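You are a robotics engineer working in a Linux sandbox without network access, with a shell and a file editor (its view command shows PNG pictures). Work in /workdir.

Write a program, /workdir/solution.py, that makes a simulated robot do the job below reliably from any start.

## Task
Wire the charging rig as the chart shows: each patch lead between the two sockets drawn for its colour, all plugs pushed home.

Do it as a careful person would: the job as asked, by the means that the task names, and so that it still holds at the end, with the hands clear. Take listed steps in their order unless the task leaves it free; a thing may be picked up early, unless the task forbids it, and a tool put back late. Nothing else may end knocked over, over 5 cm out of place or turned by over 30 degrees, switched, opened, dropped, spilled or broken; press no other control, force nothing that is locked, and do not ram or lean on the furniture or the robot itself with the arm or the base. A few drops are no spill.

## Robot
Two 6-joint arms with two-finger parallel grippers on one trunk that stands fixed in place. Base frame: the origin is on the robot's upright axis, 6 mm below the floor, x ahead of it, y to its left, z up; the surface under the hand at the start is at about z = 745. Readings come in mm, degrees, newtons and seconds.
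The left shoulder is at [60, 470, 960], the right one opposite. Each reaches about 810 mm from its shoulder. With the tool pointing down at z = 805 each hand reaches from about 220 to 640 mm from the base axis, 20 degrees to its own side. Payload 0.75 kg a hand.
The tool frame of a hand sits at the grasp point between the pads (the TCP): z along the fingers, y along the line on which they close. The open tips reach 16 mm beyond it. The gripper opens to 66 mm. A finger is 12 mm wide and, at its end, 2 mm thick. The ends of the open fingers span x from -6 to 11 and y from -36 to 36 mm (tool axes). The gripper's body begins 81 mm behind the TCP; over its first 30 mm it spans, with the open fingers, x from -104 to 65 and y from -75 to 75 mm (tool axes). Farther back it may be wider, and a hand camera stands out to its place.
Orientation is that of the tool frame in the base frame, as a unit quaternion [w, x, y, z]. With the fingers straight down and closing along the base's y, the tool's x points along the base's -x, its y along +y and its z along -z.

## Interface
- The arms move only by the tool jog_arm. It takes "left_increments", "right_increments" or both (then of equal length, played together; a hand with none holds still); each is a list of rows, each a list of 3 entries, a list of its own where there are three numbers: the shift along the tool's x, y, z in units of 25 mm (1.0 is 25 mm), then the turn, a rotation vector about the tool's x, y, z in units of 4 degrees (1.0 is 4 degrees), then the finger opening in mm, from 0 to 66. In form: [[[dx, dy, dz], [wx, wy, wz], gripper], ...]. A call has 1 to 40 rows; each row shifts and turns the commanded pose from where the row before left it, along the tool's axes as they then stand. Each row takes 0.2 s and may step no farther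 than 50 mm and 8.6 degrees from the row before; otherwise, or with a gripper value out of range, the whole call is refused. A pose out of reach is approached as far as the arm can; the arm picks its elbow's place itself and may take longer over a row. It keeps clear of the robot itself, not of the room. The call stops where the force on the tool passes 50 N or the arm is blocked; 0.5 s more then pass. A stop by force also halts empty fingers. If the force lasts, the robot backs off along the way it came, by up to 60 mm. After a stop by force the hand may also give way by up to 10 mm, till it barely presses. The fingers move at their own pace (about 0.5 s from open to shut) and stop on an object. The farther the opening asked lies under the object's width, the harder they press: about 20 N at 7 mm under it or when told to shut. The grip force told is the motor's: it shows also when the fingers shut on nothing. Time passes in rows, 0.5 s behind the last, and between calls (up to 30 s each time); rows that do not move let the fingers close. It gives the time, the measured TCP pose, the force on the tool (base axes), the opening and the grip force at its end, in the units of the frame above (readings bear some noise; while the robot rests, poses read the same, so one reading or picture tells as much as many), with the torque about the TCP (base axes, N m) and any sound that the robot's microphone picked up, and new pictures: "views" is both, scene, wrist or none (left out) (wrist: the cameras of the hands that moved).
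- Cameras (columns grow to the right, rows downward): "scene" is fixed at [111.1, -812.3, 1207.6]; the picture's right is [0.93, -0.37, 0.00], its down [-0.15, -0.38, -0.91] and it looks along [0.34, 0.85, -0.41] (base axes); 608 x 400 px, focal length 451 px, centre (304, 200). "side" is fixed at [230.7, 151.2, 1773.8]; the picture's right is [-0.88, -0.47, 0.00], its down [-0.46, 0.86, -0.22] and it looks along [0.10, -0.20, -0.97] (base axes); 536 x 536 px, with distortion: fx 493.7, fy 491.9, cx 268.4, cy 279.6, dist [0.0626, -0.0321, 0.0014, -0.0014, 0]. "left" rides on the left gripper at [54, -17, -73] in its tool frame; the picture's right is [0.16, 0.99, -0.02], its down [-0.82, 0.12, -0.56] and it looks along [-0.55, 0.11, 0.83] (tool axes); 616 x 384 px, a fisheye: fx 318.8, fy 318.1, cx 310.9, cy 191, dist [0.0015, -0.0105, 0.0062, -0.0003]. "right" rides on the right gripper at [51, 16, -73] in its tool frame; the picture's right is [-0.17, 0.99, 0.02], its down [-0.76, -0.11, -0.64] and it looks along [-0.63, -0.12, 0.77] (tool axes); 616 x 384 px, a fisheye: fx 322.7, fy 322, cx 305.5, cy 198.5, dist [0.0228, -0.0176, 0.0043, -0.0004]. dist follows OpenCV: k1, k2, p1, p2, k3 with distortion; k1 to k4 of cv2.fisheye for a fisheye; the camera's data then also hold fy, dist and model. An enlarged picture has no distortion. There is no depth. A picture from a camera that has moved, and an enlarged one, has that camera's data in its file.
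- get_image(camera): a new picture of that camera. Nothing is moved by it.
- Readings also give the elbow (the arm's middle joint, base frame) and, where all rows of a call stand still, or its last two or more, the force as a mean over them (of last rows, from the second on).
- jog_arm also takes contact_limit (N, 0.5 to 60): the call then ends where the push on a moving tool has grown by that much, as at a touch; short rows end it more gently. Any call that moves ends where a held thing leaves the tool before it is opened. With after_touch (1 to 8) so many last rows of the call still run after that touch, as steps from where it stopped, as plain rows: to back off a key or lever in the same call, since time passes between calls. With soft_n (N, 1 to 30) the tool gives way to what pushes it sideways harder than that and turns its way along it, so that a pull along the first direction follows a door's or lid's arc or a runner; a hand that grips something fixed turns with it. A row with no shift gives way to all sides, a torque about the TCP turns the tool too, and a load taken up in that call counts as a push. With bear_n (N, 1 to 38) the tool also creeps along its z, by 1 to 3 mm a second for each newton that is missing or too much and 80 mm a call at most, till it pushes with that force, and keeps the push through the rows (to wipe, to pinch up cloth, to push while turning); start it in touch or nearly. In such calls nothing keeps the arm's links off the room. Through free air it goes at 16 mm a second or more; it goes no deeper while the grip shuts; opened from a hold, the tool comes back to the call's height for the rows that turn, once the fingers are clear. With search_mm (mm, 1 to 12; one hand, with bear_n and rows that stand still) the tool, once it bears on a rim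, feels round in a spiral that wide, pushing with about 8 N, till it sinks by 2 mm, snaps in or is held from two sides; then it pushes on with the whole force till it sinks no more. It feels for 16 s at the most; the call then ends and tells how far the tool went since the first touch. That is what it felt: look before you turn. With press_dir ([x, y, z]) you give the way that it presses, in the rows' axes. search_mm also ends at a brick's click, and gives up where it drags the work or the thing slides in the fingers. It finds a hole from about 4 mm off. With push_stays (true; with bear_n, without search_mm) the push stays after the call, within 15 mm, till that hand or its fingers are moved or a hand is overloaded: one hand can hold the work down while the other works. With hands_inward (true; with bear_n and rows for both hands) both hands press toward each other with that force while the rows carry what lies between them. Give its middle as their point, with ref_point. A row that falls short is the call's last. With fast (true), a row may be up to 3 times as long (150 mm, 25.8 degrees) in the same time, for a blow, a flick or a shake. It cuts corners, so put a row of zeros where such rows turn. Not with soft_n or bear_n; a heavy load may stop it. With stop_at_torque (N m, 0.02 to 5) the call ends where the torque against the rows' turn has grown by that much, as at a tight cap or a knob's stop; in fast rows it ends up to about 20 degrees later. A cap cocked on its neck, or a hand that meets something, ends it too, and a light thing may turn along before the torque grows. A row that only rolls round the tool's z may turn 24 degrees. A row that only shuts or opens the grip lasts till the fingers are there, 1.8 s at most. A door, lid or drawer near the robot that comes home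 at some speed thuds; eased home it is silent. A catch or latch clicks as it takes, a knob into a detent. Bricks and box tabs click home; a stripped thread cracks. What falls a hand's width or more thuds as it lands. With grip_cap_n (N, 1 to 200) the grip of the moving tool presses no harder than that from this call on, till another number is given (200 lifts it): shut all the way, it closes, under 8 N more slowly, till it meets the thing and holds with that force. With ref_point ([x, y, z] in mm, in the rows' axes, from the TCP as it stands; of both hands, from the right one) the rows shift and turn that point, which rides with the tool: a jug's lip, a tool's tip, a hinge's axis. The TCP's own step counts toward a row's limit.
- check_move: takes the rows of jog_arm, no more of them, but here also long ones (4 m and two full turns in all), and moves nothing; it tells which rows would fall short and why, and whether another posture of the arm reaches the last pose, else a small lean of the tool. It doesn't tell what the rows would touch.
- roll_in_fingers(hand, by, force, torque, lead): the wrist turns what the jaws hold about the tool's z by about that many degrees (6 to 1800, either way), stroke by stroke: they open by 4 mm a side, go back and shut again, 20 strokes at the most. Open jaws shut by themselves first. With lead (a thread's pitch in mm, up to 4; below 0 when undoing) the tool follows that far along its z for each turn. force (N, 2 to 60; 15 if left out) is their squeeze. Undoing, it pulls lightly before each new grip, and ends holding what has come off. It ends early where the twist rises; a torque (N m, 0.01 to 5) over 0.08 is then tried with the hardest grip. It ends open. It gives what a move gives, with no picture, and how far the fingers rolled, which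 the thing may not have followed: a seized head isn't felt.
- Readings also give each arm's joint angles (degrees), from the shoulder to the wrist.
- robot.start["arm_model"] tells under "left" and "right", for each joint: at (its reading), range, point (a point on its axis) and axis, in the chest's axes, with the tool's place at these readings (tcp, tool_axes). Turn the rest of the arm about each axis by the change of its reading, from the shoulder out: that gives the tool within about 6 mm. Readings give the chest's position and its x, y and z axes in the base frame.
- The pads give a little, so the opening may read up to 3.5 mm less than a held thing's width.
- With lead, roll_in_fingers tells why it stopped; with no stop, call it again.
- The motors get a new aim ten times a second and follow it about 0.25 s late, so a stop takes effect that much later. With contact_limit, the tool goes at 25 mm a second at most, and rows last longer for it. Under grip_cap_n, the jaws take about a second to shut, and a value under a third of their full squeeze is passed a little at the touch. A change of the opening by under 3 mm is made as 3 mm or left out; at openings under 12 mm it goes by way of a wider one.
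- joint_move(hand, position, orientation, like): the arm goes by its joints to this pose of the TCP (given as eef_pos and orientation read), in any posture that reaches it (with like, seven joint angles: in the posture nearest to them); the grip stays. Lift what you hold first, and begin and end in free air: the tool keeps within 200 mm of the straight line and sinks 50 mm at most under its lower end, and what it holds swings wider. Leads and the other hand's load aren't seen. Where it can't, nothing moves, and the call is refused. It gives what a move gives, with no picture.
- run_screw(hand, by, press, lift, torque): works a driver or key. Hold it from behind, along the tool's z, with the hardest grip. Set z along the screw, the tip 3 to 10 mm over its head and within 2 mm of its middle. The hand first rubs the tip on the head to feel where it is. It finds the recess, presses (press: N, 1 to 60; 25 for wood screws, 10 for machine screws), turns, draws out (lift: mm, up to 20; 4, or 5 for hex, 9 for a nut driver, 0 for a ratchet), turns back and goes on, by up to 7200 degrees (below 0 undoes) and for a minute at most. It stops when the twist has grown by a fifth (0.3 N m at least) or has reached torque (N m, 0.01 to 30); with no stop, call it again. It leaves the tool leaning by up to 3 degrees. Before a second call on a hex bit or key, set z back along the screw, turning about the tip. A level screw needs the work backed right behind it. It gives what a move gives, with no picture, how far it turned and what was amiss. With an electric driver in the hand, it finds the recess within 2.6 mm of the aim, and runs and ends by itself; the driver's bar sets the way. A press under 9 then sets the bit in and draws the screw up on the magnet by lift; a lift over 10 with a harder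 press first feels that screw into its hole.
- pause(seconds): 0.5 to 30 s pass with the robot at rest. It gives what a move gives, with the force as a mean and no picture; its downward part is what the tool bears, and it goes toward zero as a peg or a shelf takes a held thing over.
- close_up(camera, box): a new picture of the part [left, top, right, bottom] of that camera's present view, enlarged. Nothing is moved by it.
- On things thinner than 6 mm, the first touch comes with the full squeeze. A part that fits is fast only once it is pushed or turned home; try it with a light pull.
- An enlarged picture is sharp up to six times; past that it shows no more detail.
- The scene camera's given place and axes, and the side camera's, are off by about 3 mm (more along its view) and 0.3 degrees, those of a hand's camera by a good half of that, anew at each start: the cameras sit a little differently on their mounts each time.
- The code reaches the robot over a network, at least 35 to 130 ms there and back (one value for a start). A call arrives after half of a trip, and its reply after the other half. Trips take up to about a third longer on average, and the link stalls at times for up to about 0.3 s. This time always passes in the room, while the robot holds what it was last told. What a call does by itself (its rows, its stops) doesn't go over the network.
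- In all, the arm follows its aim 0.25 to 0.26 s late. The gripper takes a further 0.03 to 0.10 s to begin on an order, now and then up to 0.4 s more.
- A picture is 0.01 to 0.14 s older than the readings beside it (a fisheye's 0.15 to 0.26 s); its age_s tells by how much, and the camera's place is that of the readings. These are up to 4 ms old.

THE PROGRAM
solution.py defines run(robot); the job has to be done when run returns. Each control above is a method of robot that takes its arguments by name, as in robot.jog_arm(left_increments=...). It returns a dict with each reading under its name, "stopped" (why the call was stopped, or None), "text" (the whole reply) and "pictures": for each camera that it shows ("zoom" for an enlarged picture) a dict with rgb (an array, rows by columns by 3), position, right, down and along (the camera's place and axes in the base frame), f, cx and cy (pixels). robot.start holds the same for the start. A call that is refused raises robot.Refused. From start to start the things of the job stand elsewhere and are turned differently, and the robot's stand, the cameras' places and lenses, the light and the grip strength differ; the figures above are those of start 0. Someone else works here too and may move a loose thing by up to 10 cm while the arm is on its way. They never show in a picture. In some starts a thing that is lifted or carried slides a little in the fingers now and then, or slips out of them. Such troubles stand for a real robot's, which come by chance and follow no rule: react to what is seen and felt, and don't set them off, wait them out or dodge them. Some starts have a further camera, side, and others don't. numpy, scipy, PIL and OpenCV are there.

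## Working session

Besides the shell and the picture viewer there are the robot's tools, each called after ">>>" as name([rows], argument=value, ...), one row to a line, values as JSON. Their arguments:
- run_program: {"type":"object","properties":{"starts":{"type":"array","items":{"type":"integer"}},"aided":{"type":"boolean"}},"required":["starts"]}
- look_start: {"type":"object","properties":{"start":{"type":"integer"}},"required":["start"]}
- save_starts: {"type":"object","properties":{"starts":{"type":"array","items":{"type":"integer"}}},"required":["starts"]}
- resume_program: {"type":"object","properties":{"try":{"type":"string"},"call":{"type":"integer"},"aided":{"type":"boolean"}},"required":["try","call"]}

Start 0 reads:
t: 0.0
left_eef_pos: [344.9, 81.3, 1001.6]
left_orientation: [-0.004, 0.001, 1.0, 0.006]
left_ft_force: [0.2, 0.4, -0.8]
left_ft_torque: [0.0, -0.03, 0.02]
left_opening: 66.0
left_grip_force: 0.1
left_joint angles: [53.8, 25.9, 0.0, 64.6, 0.0, 90.3, 53.7]
left_elbow: [168.9, 321.2, 1203.7]
right_eef_pos: [358.0, -216.4, 1069.5]
right_orientation: [-0.004, 0.0, 1.0, -0.003]
right_ft_force: [0.2, -0.3, -0.1]
right_ft_torque: [0.04, -0.03, 0.04]
right_opening: 66.0
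right_grip_force: 0.0
right_joint angles: [40.3, 6.7, 0.0, 79.8, 0.1, 94.0, 40.3]
right_elbow: [131.9, -409.0, 1251.0]
chest position: [0.1, -0.1, 960.1]
chest axes: [[1.0, -0.0005, 0.0], [0.0005, 1.0, 0.0], [0.0, 0.0, 1.0]]
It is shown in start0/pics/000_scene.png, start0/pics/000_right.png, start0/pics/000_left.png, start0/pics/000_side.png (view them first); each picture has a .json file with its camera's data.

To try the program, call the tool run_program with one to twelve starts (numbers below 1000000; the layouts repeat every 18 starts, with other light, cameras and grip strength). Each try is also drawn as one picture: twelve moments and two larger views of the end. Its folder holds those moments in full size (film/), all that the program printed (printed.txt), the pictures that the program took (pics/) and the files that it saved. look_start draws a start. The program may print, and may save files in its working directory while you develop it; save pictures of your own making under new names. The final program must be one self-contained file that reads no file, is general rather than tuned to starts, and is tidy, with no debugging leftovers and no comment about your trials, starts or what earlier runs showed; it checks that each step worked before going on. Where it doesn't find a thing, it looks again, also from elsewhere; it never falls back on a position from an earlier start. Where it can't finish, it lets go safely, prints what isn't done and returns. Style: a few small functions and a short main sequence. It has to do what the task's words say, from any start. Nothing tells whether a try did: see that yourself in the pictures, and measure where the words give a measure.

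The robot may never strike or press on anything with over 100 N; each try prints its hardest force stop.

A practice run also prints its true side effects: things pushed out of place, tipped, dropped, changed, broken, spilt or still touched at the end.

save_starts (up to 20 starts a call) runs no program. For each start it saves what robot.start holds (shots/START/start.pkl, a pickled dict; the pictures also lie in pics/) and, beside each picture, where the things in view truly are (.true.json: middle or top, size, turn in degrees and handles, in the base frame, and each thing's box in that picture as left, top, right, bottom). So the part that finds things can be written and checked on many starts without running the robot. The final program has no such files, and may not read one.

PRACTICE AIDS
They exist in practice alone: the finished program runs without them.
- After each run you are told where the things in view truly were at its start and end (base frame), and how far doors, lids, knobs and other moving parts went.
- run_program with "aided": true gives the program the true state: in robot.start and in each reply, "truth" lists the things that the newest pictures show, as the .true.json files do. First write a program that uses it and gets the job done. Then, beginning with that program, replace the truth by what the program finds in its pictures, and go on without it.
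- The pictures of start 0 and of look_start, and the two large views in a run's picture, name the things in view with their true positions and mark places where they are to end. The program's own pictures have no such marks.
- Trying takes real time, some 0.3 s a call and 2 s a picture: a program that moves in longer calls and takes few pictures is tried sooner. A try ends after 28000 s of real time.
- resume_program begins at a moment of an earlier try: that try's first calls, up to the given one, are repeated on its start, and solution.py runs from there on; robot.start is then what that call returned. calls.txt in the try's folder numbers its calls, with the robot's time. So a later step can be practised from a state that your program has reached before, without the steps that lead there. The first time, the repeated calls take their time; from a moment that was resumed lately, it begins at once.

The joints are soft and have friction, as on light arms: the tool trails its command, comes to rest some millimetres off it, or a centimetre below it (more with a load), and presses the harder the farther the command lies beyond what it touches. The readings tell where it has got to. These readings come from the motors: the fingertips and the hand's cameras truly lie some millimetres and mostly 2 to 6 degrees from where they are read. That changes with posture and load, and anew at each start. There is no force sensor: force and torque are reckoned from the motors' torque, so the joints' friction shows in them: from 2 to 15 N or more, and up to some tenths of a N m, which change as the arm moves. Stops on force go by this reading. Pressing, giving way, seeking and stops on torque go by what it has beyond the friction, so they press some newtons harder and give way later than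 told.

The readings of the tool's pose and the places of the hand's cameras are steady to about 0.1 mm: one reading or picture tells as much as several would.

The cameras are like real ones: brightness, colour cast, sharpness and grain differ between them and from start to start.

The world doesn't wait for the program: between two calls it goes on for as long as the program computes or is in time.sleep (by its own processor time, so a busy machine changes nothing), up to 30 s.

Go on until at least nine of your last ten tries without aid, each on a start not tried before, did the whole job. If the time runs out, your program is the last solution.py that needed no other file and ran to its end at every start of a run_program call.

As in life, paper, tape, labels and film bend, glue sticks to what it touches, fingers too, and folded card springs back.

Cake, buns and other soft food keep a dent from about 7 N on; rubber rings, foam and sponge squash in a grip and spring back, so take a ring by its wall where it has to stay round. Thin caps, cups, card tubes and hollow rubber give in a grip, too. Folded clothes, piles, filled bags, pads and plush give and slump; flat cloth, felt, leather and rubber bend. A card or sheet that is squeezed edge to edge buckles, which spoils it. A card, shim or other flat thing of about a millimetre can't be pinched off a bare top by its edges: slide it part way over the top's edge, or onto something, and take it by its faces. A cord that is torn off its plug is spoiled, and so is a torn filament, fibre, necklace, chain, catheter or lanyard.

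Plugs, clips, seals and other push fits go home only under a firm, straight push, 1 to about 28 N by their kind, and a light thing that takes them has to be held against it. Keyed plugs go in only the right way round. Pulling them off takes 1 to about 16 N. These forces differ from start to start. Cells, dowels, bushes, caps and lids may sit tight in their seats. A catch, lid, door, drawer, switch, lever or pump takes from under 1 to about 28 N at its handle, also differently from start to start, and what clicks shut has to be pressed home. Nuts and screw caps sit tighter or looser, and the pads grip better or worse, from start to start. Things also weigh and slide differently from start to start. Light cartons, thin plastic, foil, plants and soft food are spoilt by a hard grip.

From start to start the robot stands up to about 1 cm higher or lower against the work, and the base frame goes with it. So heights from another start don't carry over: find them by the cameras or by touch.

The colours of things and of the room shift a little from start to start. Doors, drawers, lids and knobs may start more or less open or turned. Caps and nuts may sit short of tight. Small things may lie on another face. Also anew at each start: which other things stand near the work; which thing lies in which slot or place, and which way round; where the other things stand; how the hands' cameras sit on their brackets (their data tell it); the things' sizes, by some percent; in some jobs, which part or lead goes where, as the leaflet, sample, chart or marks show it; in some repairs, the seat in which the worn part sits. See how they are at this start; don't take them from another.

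```bash
cd /workdir && ls -laR . | head -50 && cat start0/pics/*.json && nproc && free -g && python3 -c "import cv2, numpy, scipy; print(cv2.__version__, numpy.__version__, scipy.__version__)"
```

```text
.:
total 16
drwxr-xr-x  4 agent agent 4096 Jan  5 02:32 .
drwxr-xr-x 22 root  root  4096 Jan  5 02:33 ..
drwxr-xr-x  2 agent agent 4096 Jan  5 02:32 pics
drwxr-xr-x  3 agent agent 4096 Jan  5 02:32 start0

./pics:
total 8
drwxr-xr-x 2 agent agent 4096 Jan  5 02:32 .
drwxr-xr-x 4 agent agent 4096 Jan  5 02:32 ..

./start0:
total 12
drwxr-xr-x 3 agent agent 4096 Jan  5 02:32 .
drwxr-xr-x 4 agent agent 4096 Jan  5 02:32 ..
drwxr-xr-x 2 agent agent 4096 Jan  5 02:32 pics

./start0/pics:
total 1416
drwxr-xr-x 2 agent agent   4096 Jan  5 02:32 .
drwxr-xr-x 3 agent agent   4096 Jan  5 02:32 ..
-rw-r--r-- 1 agent agent    272 Jan  1  1970 000_left.json
-rw-r--r-- 1 agent agent 309799 Jan  1  1970 000_left.png
-rw-r--r-- 1 agent agent    274 Jan  1  1970 000_right.json
-rw-r--r-- 1 agent agent 339272 Jan  1  1970 000_right.png
-rw-r--r-- 1 agent agent    197 Jan  1  1970 000_scene.json
-rw-r--r-- 1 agent agent 365310 Jan  1  1970 000_scene.png
-rw-r--r-- 1 agent agent    273 Jan  1  1970 000_side.json
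-rw-r--r-- 1 agent agent 404380 Jan  1  1970 000_side.png
{"position": [292.1, 64.5, 1073.5], "right": [-0.1609, 0.9863, 0.0357], "down": [0.8216, 0.1138, 0.5585], "along": [0.5468, 0.1193, -0.8287], "f": 318.8, "cx": 310.9, "cy": 191.0, "fy": 318.1, "dist": [0.0015, -0.0105, 0.0062, -0.0003], "model": "fisheye", "age_s": 0.219}{"position": [308.9, -200.7, 1142.9], "right": [0.1647, 0.986, -0.0268], "down": [0.7667, -0.1109, 0.6323], "along": [0.6205, -0.1247, -0.7743], "f": 322.7, "cx": 305.5, "cy": 198.5, "fy": 322.0, "dist": [0.0228, -0.0176, 0.0043, -0.0004], "model": "fisheye", "age_s": 0.17}{"position": [111.1, -812.3, 1207.6], "right": [0.9296, -0.3686, 0.0], "down": [-0.1512, -0.3812, -0.9121], "along": [0.3362, 0.8478, -0.4101], "f": 450.6, "cx": 304.0, "cy": 200.0, "age_s": 0.035}{"position": [230.7, 151.2, 1773.8], "right": [-0.8822, -0.4708, 0.0], "down": [-0.459, 0.8602, -0.2222], "along": [0.1046, -0.196, -0.975], "f": 493.7, "cx": 268.4, "cy": 279.6, "fy": 491.9, "dist": [0.0626, -0.0321, 0.0014, -0.0014, 0], "model": "radial", "age_s": 0.032}2
               total        used        free      shared  buff/cache   available
Mem:               3           0           3           0           0           3
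Swap:              0           0           0
4.12.0 2.3.5 1.16.1
```

View /workdir/start0/pics/000_scene.png

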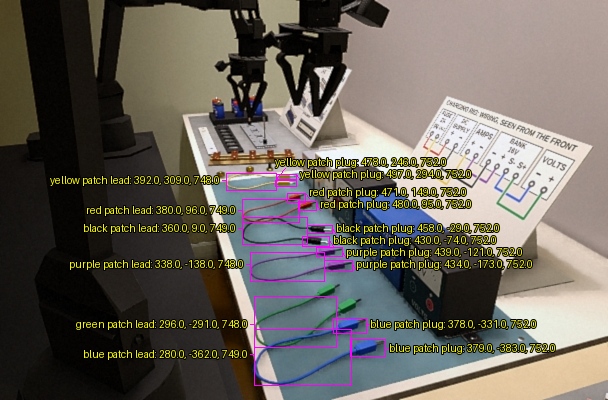

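View /workdir/start0/pics/000_right.png

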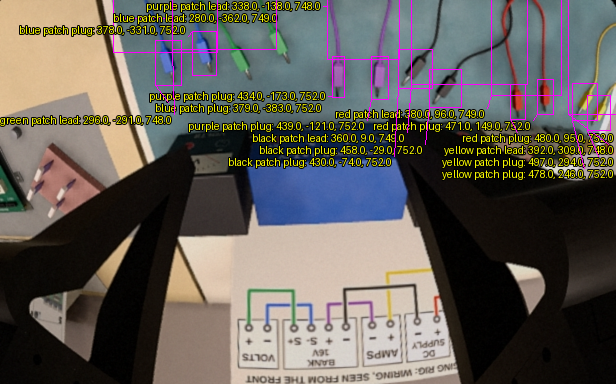

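View /workdir/start0/pics/000_left.png

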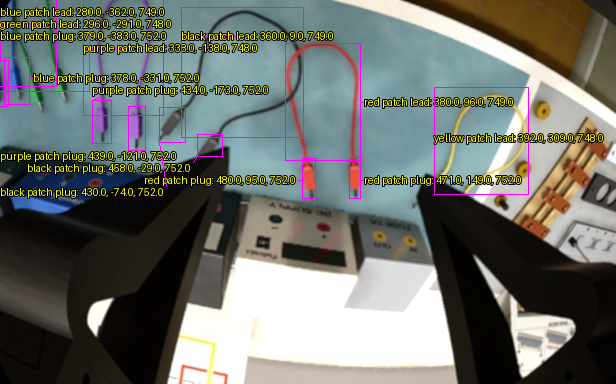

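View /workdir/start0/pics/000_side.png

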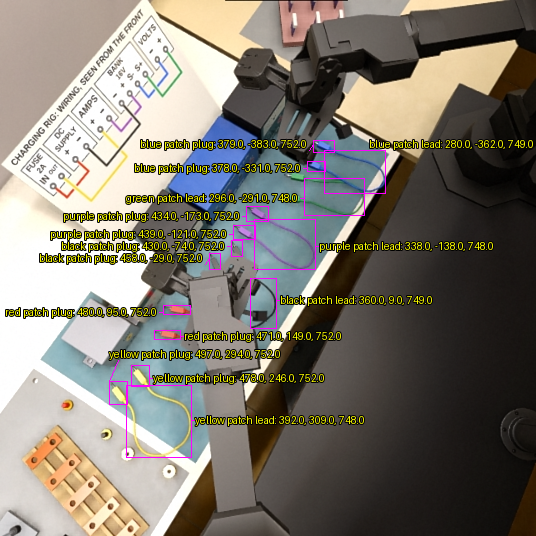

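>>> save_starts(starts=[0,1,2,3,4,5,6,7,8,9,10,11,12,13,14,15,16,17])

```text
shots/0: start.pkl, pics/000_scene.true.json, pics/000_right.true.json, pics/000_left.true.json, pics/000_side.true.json
shots/1: start.pkl, pics/000_scene.true.json, pics/000_right.true.json, pics/000_left.true.json, pics/000_side.true.json
shots/2: start.pkl, pics/000_scene.true.json, pics/000_right.true.json, pics/000_left.true.json, pics/000_side.true.json
shots/3: start.pkl, pics/000_scene.true.json, pics/000_right.true.json, pics/000_left.true.json, pics/000_side.true.json
shots/4: start.pkl, pics/000_scene.true.json, pics/000_right.true.json, pics/000_left.true.json, pics/000_side.true.json
shots/5: start.pkl, pics/000_scene.true.json, pics/000_right.true.json, pics/000_left.true.json, pics/000_side.true.json
shots/6: start.pkl, pics/000_scene.true.json, pics/000_right.true.json, pics/000_left.true.json, pics/000_side.true.json
shots/7: start.pkl, pics/000_scene.true.json, pics/000_right.true.json, pics/000_left.true.json, pics/000_side.true.json
shots/8: start.pkl, pics/000_scene.true.json, pics/000_right.true.json, pics/000_left.true.json, pics/000_side.true.json
shots/9: start.pkl, pics/000_scene.true.json, pics/000_right.true.json, pics/000_left.true.json, pics/000_side.true.json
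shots/10: start.pkl, pics/000_scene.true.json, pics/000_right.true.json, pics/000_left.true.json, pics/000_side.true.json
shots/11: start.pkl, pics/000_scene.true.json, pics/000_right.true.json, pics/000_left.true.json, pics/000_side.true.json
shots/12: start.pkl, pics/000_scene.true.json, pics/000_right.true.json, pics/000_left.true.json, pics/000_side.true.json
shots/13: start.pkl, pics/000_scene.true.json, pics/000_right.true.json, pics/000_left.true.json, pics/000_side.true.json
shots/14: start.pkl, pics/000_scene.true.json, pics/000_right.true.json, pics/000_left.true.json, pics/000_side.true.json
shots/15: start.pkl, pics/000_scene.true.json, pics/000_right.true.json, pics/000_left.true.json, pics/000_side.true.json
shots/16: start.pkl, pics/000_scene.true.json, pics/000_right.true.json, pics/000_left.true.json, pics/000_side.true.json
shots/17: start.pkl, pics/000_scene.true.json, pics/000_right.true.json, pics/000_left.true.json, pics/000_side.true.json
```

```bash
cd /workdir && ls shots/0 shots/0/pics && cat shots/0/pics/000_side.true.json && python3 -c "
import pickle,pprint
d=pickle.load(open('shots/0/start.pkl','rb'))
for k,v in d.items():
    if k=='pictures':
        for c,p in v.items(): print(c,{kk:(vv if kk!='rgb' else vv.shape) for kk,vv in p.items()})
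    else: print(k); pprint.pprint(v)
"
```

```text
shots/0:
pics
start.pkl

shots/0/pics:
000_left.json
000_left.png
000_left.true.json
000_right.json
000_right.png
000_right.true.json
000_scene.json
000_scene.png
000_scene.true.json
000_side.json
000_side.png
000_side.true.json
{"time_s": 0.0, "things": [{"name": "red patch lead", "centre": [380.0, 96.0, 749.0], "corners": [[455.0, 87.0, 752.0], [446.0, 141.0, 752.0], [327.0, 106.0, 750.0], [334.0, 62.0, 752.0]], "top_z": 752.0}, {"name": "red patch plug", "centre": [471.0, 149.0, 752.0], "size": [12.0, 12.0, 55.0], "yaw": -73.0, "tilt": 90, "foot_top_z": [745.0, 758.0], "box": [154, 330, 180, 339]}, {"name": "red patch plug", "centre": [480.0, 95.0, 752.0], "size": [12.0, 12.0, 55.0], "yaw": -74.0, "tilt": 90, "foot_top_z": [745.0, 758.0], "box": [163, 305, 190, 314]}, {"name": "yellow patch lead", "centre": [392.0, 309.0, 748.0], "corners": [[473.0, 304.0, 752.0], [376.0, 365.0, 747.0], [337.0, 287.0, 747.0], [453.0, 256.0, 752.0]], "top_z": 752.0, "box": [126, 385, 191, 457]}, {"name": "yellow patch plug", "centre": [497.0, 294.0, 752.0], "size": [12.0, 12.0, 55.0], "yaw": -112.0, "tilt": 90, "foot_top_z": [745.0, 758.0], "box": [109, 381, 127, 404]}, {"name": "yellow patch plug", "centre": [478.0, 246.0, 752.0], "size": [12.0, 12.0, 55.0], "yaw": -112.0, "tilt": 90, "foot_top_z": [745.0, 758.0], "box": [131, 365, 149, 386]}, {"name": "purple patch lead", "centre": [338.0, -138.0, 748.0], "corners": [[407.0, -170.0, 752.0], [412.0, -119.0, 752.0], [288.0, -110.0, 747.0], [286.0, -154.0, 747.0]], "top_z": 752.0, "box": [254, 219, 315, 269]}, {"name": "purple patch plug", "centre": [439.0, -121.0, 752.0], "size": [12.0, 12.0, 55.0], "yaw": -95.0, "tilt": 90, "foot_top_z": [745.0, 758.0], "box": [233, 225, 255, 239]},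 {"name": "purple patch plug", "centre": [434.0, -173.0, 752.0], "size": [12.0, 12.0, 55.0], "yaw": -95.0, "tilt": 90, "foot_top_z": [745.0, 758.0], "box": [246, 206, 268, 221]}, {"name": "black patch lead", "centre": [360.0, 9.0, 749.0], "corners": [[436.0, -14.0, 752.0], [344.0, 65.0, 749.0], [300.0, -4.0, 747.0], [409.0, -58.0, 752.0]], "top_z": 752.0, "box": [250, 278, 276, 328]}, {"name": "black patch plug", "centre": [458.0, -29.0, 752.0], "size": [12.0, 12.0, 55.0], "yaw": -124.0, "tilt": 90, "foot_top_z": [745.0, 758.0], "box": [209, 253, 220, 269]}, {"name": "black patch plug", "centre": [430.0, -74.0, 752.0], "size": [12.0, 12.0, 55.0], "yaw": -127.0, "tilt": 90, "foot_top_z": [745.0, 758.0], "box": [231, 240, 242, 256]}, {"name": "blue patch lead", "centre": [280.0, -362.0, 749.0], "corners": [[352.0, -383.0, 752.0], [351.0, -333.0, 752.0], [232.0, -340.0, 750.0], [228.0, -386.0, 747.0]], "top_z": 752.0, "box": [324, 150, 385, 193]}, {"name": "blue patch plug", "centre": [378.0, -331.0, 752.0], "size": [12.0, 12.0, 55.0], "yaw": -87.0, "tilt": 89, "foot_top_z": [745.0, 758.0], "box": [307, 161, 325, 171]}, {"name": "blue patch plug", "centre": [379.0, -383.0, 752.0], "size": [12.0, 12.0, 55.0], "yaw": -89.0, "tilt": 90, "foot_top_z": [745.0, 758.0], "box": [313, 140, 334, 152]}, {"name": "green patch lead", "centre": [296.0, -291.0, 748.0], "corners": [[371.0, -295.0, 752.0], [357.0, -246.0, 752.0], [247.0, -273.0, 747.0], [254.0, -325.0, 747.0]], "top_z": 752.0, "box": [304, 178, 364, 215]}]}stopped
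None
text
('t: 0.0\n'
 'left_eef_pos: [344.9, 81.3, 1001.6]\n'
 'left_orientation: [-0.004, 0.001, 1.0, 0.006]\n'
 'left_ft_force: [0.2, 0.4, -0.8]\n'
 'left_ft_torque: [0.0, -0.03, 0.02]\n'
 'left_opening: 66.0\n'
 'left_grip_force: 0.1\n'
 'left_joint angles: [53.8, 25.9, 0.0, 64.6, 0.0, 90.3, 53.7]\n'
 'left_elbow: [168.9, 321.2, 1203.7]\n'
 'right_eef_pos: [358.0, -216.4, 1069.5]\n'
 'right_orientation: [-0.004, 0.0, 1.0, -0.003]\n'
 'right_ft_force: [0.2, -0.3, -0.1]\n'
 'right_ft_torque: [0.04, -0.03, 0.04]\n'
 'right_opening: 66.0\n'
 'right_grip_force: 0.0\n'
 'right_joint angles: [40.3, 6.7, 0.0, 79.8, 0.1, 94.0, 40.3]\n'
 'right_elbow: [131.9, -409.0, 1251.0]\n'
 'chest position: [0.1, -0.1, 960.1]\n'
 'chest axes: [[1.0, -0.0005, 0.0], [0.0005, 1.0, 0.0], [0.0, 0.0, 1.0]]')
t
0.0
left_eef_pos
[344.9, 81.3, 1001.6]
left_orientation
[-0.004, 0.001, 1.0, 0.006]
left_ft_force
[0.2, 0.4, -0.8]
left_ft_torque
[0.0, -0.03, 0.02]
left_opening
66.0
left_grip_force
0.1
left_joint angles
[53.8, 25.9, 0.0, 64.6, 0.0, 90.3, 53.7]
left_elbow
[168.9, 321.2, 1203.7]
right_eef_pos
[358.0, -216.4, 1069.5]
right_orientation
[-0.004, 0.0, 1.0, -0.003]
right_ft_force
[0.2, -0.3, -0.1]
right_ft_torque
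[0.04, -0.03, 0.04]
right_opening
66.0
right_grip_force
0.0
right_joint angles
[40.3, 6.7, 0.0, 79.8, 0.1, 94.0, 40.3]
right_elbow
[131.9, -409.0, 1251.0]
chest position
[0.1, -0.1, 960.1]
chest axes
[[1.0, -0.0005, 0.0], [0.0005, 1.0, 0.0], [0.0, 0.0, 1.0]]
scene {'position': array([ 111.1, -812.3, 1207.6]), 'right': array([ 0.9296, -0.3686,  0.    ]), 'down': array([-0.1512, -0.3812, -0.9121]), 'along': array([ 0.3362,  0.8478, -0.4101]), 'f': 450.6, 'cx': 304.0, 'cy': 200.0, 'age_s': 0.035, 'rgb': (400, 608, 3)}
right {'position': array([ 308.9, -200.7, 1142.9]), 'right': array([ 0.1647,  0.986 , -0.0268]), 'down': array([ 0.7667, -0.1109,  0.6323]), 'along': array([ 0.6205, -0.1247, -0.7743]), 'f': 322.7, 'cx': 305.5, 'cy': 198.5, 'fy': 322.0, 'dist': array([ 0.0228, -0.0176,  0.0043, -0.0004]), 'model': 'fisheye', 'age_s': 0.17, 'rgb': (384, 616, 3)}
left {'position': array([ 292.1,   64.5, 1073.5]), 'right': array([-0.1609,  0.9863,  0.0357]), 'down': array([0.8216, 0.1138, 0.5585]), 'along': array([ 0.5468,  0.1193, -0.8287]), 'f': 318.8, 'cx': 310.9, 'cy': 191.0, 'fy': 318.1, 'dist': array([ 0.0015, -0.0105,  0.0062, -0.0003]), 'model': 'fisheye', 'age_s': 0.219, 'rgb': (384, 616, 3)}
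side {'position': array([ 230.7,  151.2, 1773.8]), 'right': array([-0.8822, -0.4708,  0.    ]), 'down': array([-0.459 ,  0.8602, -0.2222]), 'along': array([ 0.1046, -0.196 , -0.975 ]), 'f': 493.7, 'cx': 268.4, 'cy': 279.6, 'fy': 491.9, 'dist': array([ 0.0626, -0.0321,  0.0014, -0.0014,  0.    ]), 'model': 'radial', 'age_s': 0.032, 'rgb': (536, 536, 3)}
arm_model
{'left': {'at': [53.76, 25.9, 0.0, 64.58, -0.02, 90.34, 53.66],
          'axis': [[0.0, 0.0, -1.0],
                   [0.8066, 0.5911, 0.0],
                   [0.0, 0.0, 0.0],
                   [0.8066, 0.5911, 0.0],
                   [-0.5911, 0.8065, 0.0083],
                   [0.8066, 0.5911, 0.0004],
                   [0.0081, -0.0118, 0.9999]],
          'point': [[60.0, 470.0, -48.0],
                    [60.0, 470.0, 0.0],
                    [60.0, 470.0, 0.0],
                    [169.1, 321.1, 243.9],
                    [287.3, 159.8, 242.2],
                    [346.5, 79.1, 241.4],
                    [345.6, 80.4, 136.6]],
          'range': [[-175.0, 175.0],
                    [-104.0, 70.0],
                    [0.0, 0.0],
                    [2.0, 178.0],
                    [-175.0, 175.0],
                    [-105.0, 126.0],
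                    [-175.0, 175.0]],
          'slides': [False, False, False, False, False, False, False],
          'tcp': [344.9, 81.5, 41.6],
          'tool_axes': [[-1.0, 0.0009, 0.0073],
                        [0.001, 0.9999, 0.0118],
                        [-0.0073, 0.0118, -0.9999]]},
 'right': {'at': [40.34, 6.69, 0.0, 79.82, 0.09, 94.03, 40.26],
           'axis': [[0.0, 0.0, 1.0],
                    [-0.6473, 0.7622, 0.0],
                    [0.0, 0.0, 0.0],
                    [-0.6473, 0.7622, 0.0],
                    [0.7608, 0.6461, 0.0609],
                    [-0.6474, 0.7622, 0.0015],
                    [-0.0082, -0.005, -1.0]],
           'point': [[60.0, -470.0, -48.1],
                     [60.0, -470.0, 0.0],
                     [60.0, -470.0, 0.0],
                     [131.7, -409.1, 291.0],
                     [283.9, -279.9, 303.2],
                     [360.0, -215.3, 309.3],
                     [359.1, -215.8, 204.5]],
           'range': [[-175.0, 175.0],
                     [-104.0, 70.0],
                     [0.0, 0.0],
                     [2.0, 178.0],
                     [-175.0, 175.0],
                     [-105.0, 126.0],
                     [-175.0, 175.0]],
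           'slides': [False, False, False, False, False, False, False],
           'tcp': [358.4, -216.3, 109.6],
           'tool_axes': [[-1.0, -0.0006, 0.0074],
                         [-0.0006, 1.0, -0.005],
                         [-0.0074, -0.005, -1.0]]}}
```

```bash
cd /workdir && mkdir -p tmp && python3 -c "
import pickle,numpy as np
from PIL import Image
for cam in ['scene','side']:
  for b in range(3):
    ims=[pickle.load(open(f'shots/{i}/start.pkl','rb'))['pictures'][cam]['rgb'] for i in range(6*b,6*b+6)]
    print([i.shape for i in ims])
    h=max(i.shape[0] for i in ims);w=max(i.shape[1] for i in ims)
    o=np.zeros((2*h,3*w,3),np.uint8)
    for k,i in enumerate(ims): o[(k//3)*h:(k//3)*h+i.shape[0],(k%3)*w:(k%3)*w+i.shape[1]]=i
    Image.fromarray(o).save(f'tmp/{cam}{b}.png')
"
```

```text
[(400, 608, 3), (400, 608, 3), (400, 608, 3), (400, 608, 3), (400, 608, 3), (400, 608, 3)]
[(400, 608, 3), (400, 608, 3), (400, 608, 3), (400, 608, 3), (400, 608, 3), (400, 608, 3)]
[(400, 608, 3), (400, 608, 3), (400, 608, 3), (400, 608, 3), (400, 608, 3), (400, 608, 3)]
[(536, 536, 3), (536, 536, 3), (536, 536, 3), (536, 536, 3), (536, 536, 3), (536, 536, 3)]
[(536, 536, 3), (536, 536, 3), (536, 536, 3), (536, 536, 3), (536, 536, 3), (536, 536, 3)]
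[(536, 536, 3), (536, 536, 3), (536, 536, 3), (536, 536, 3), (536, 536, 3), (536, 536, 3)]
```

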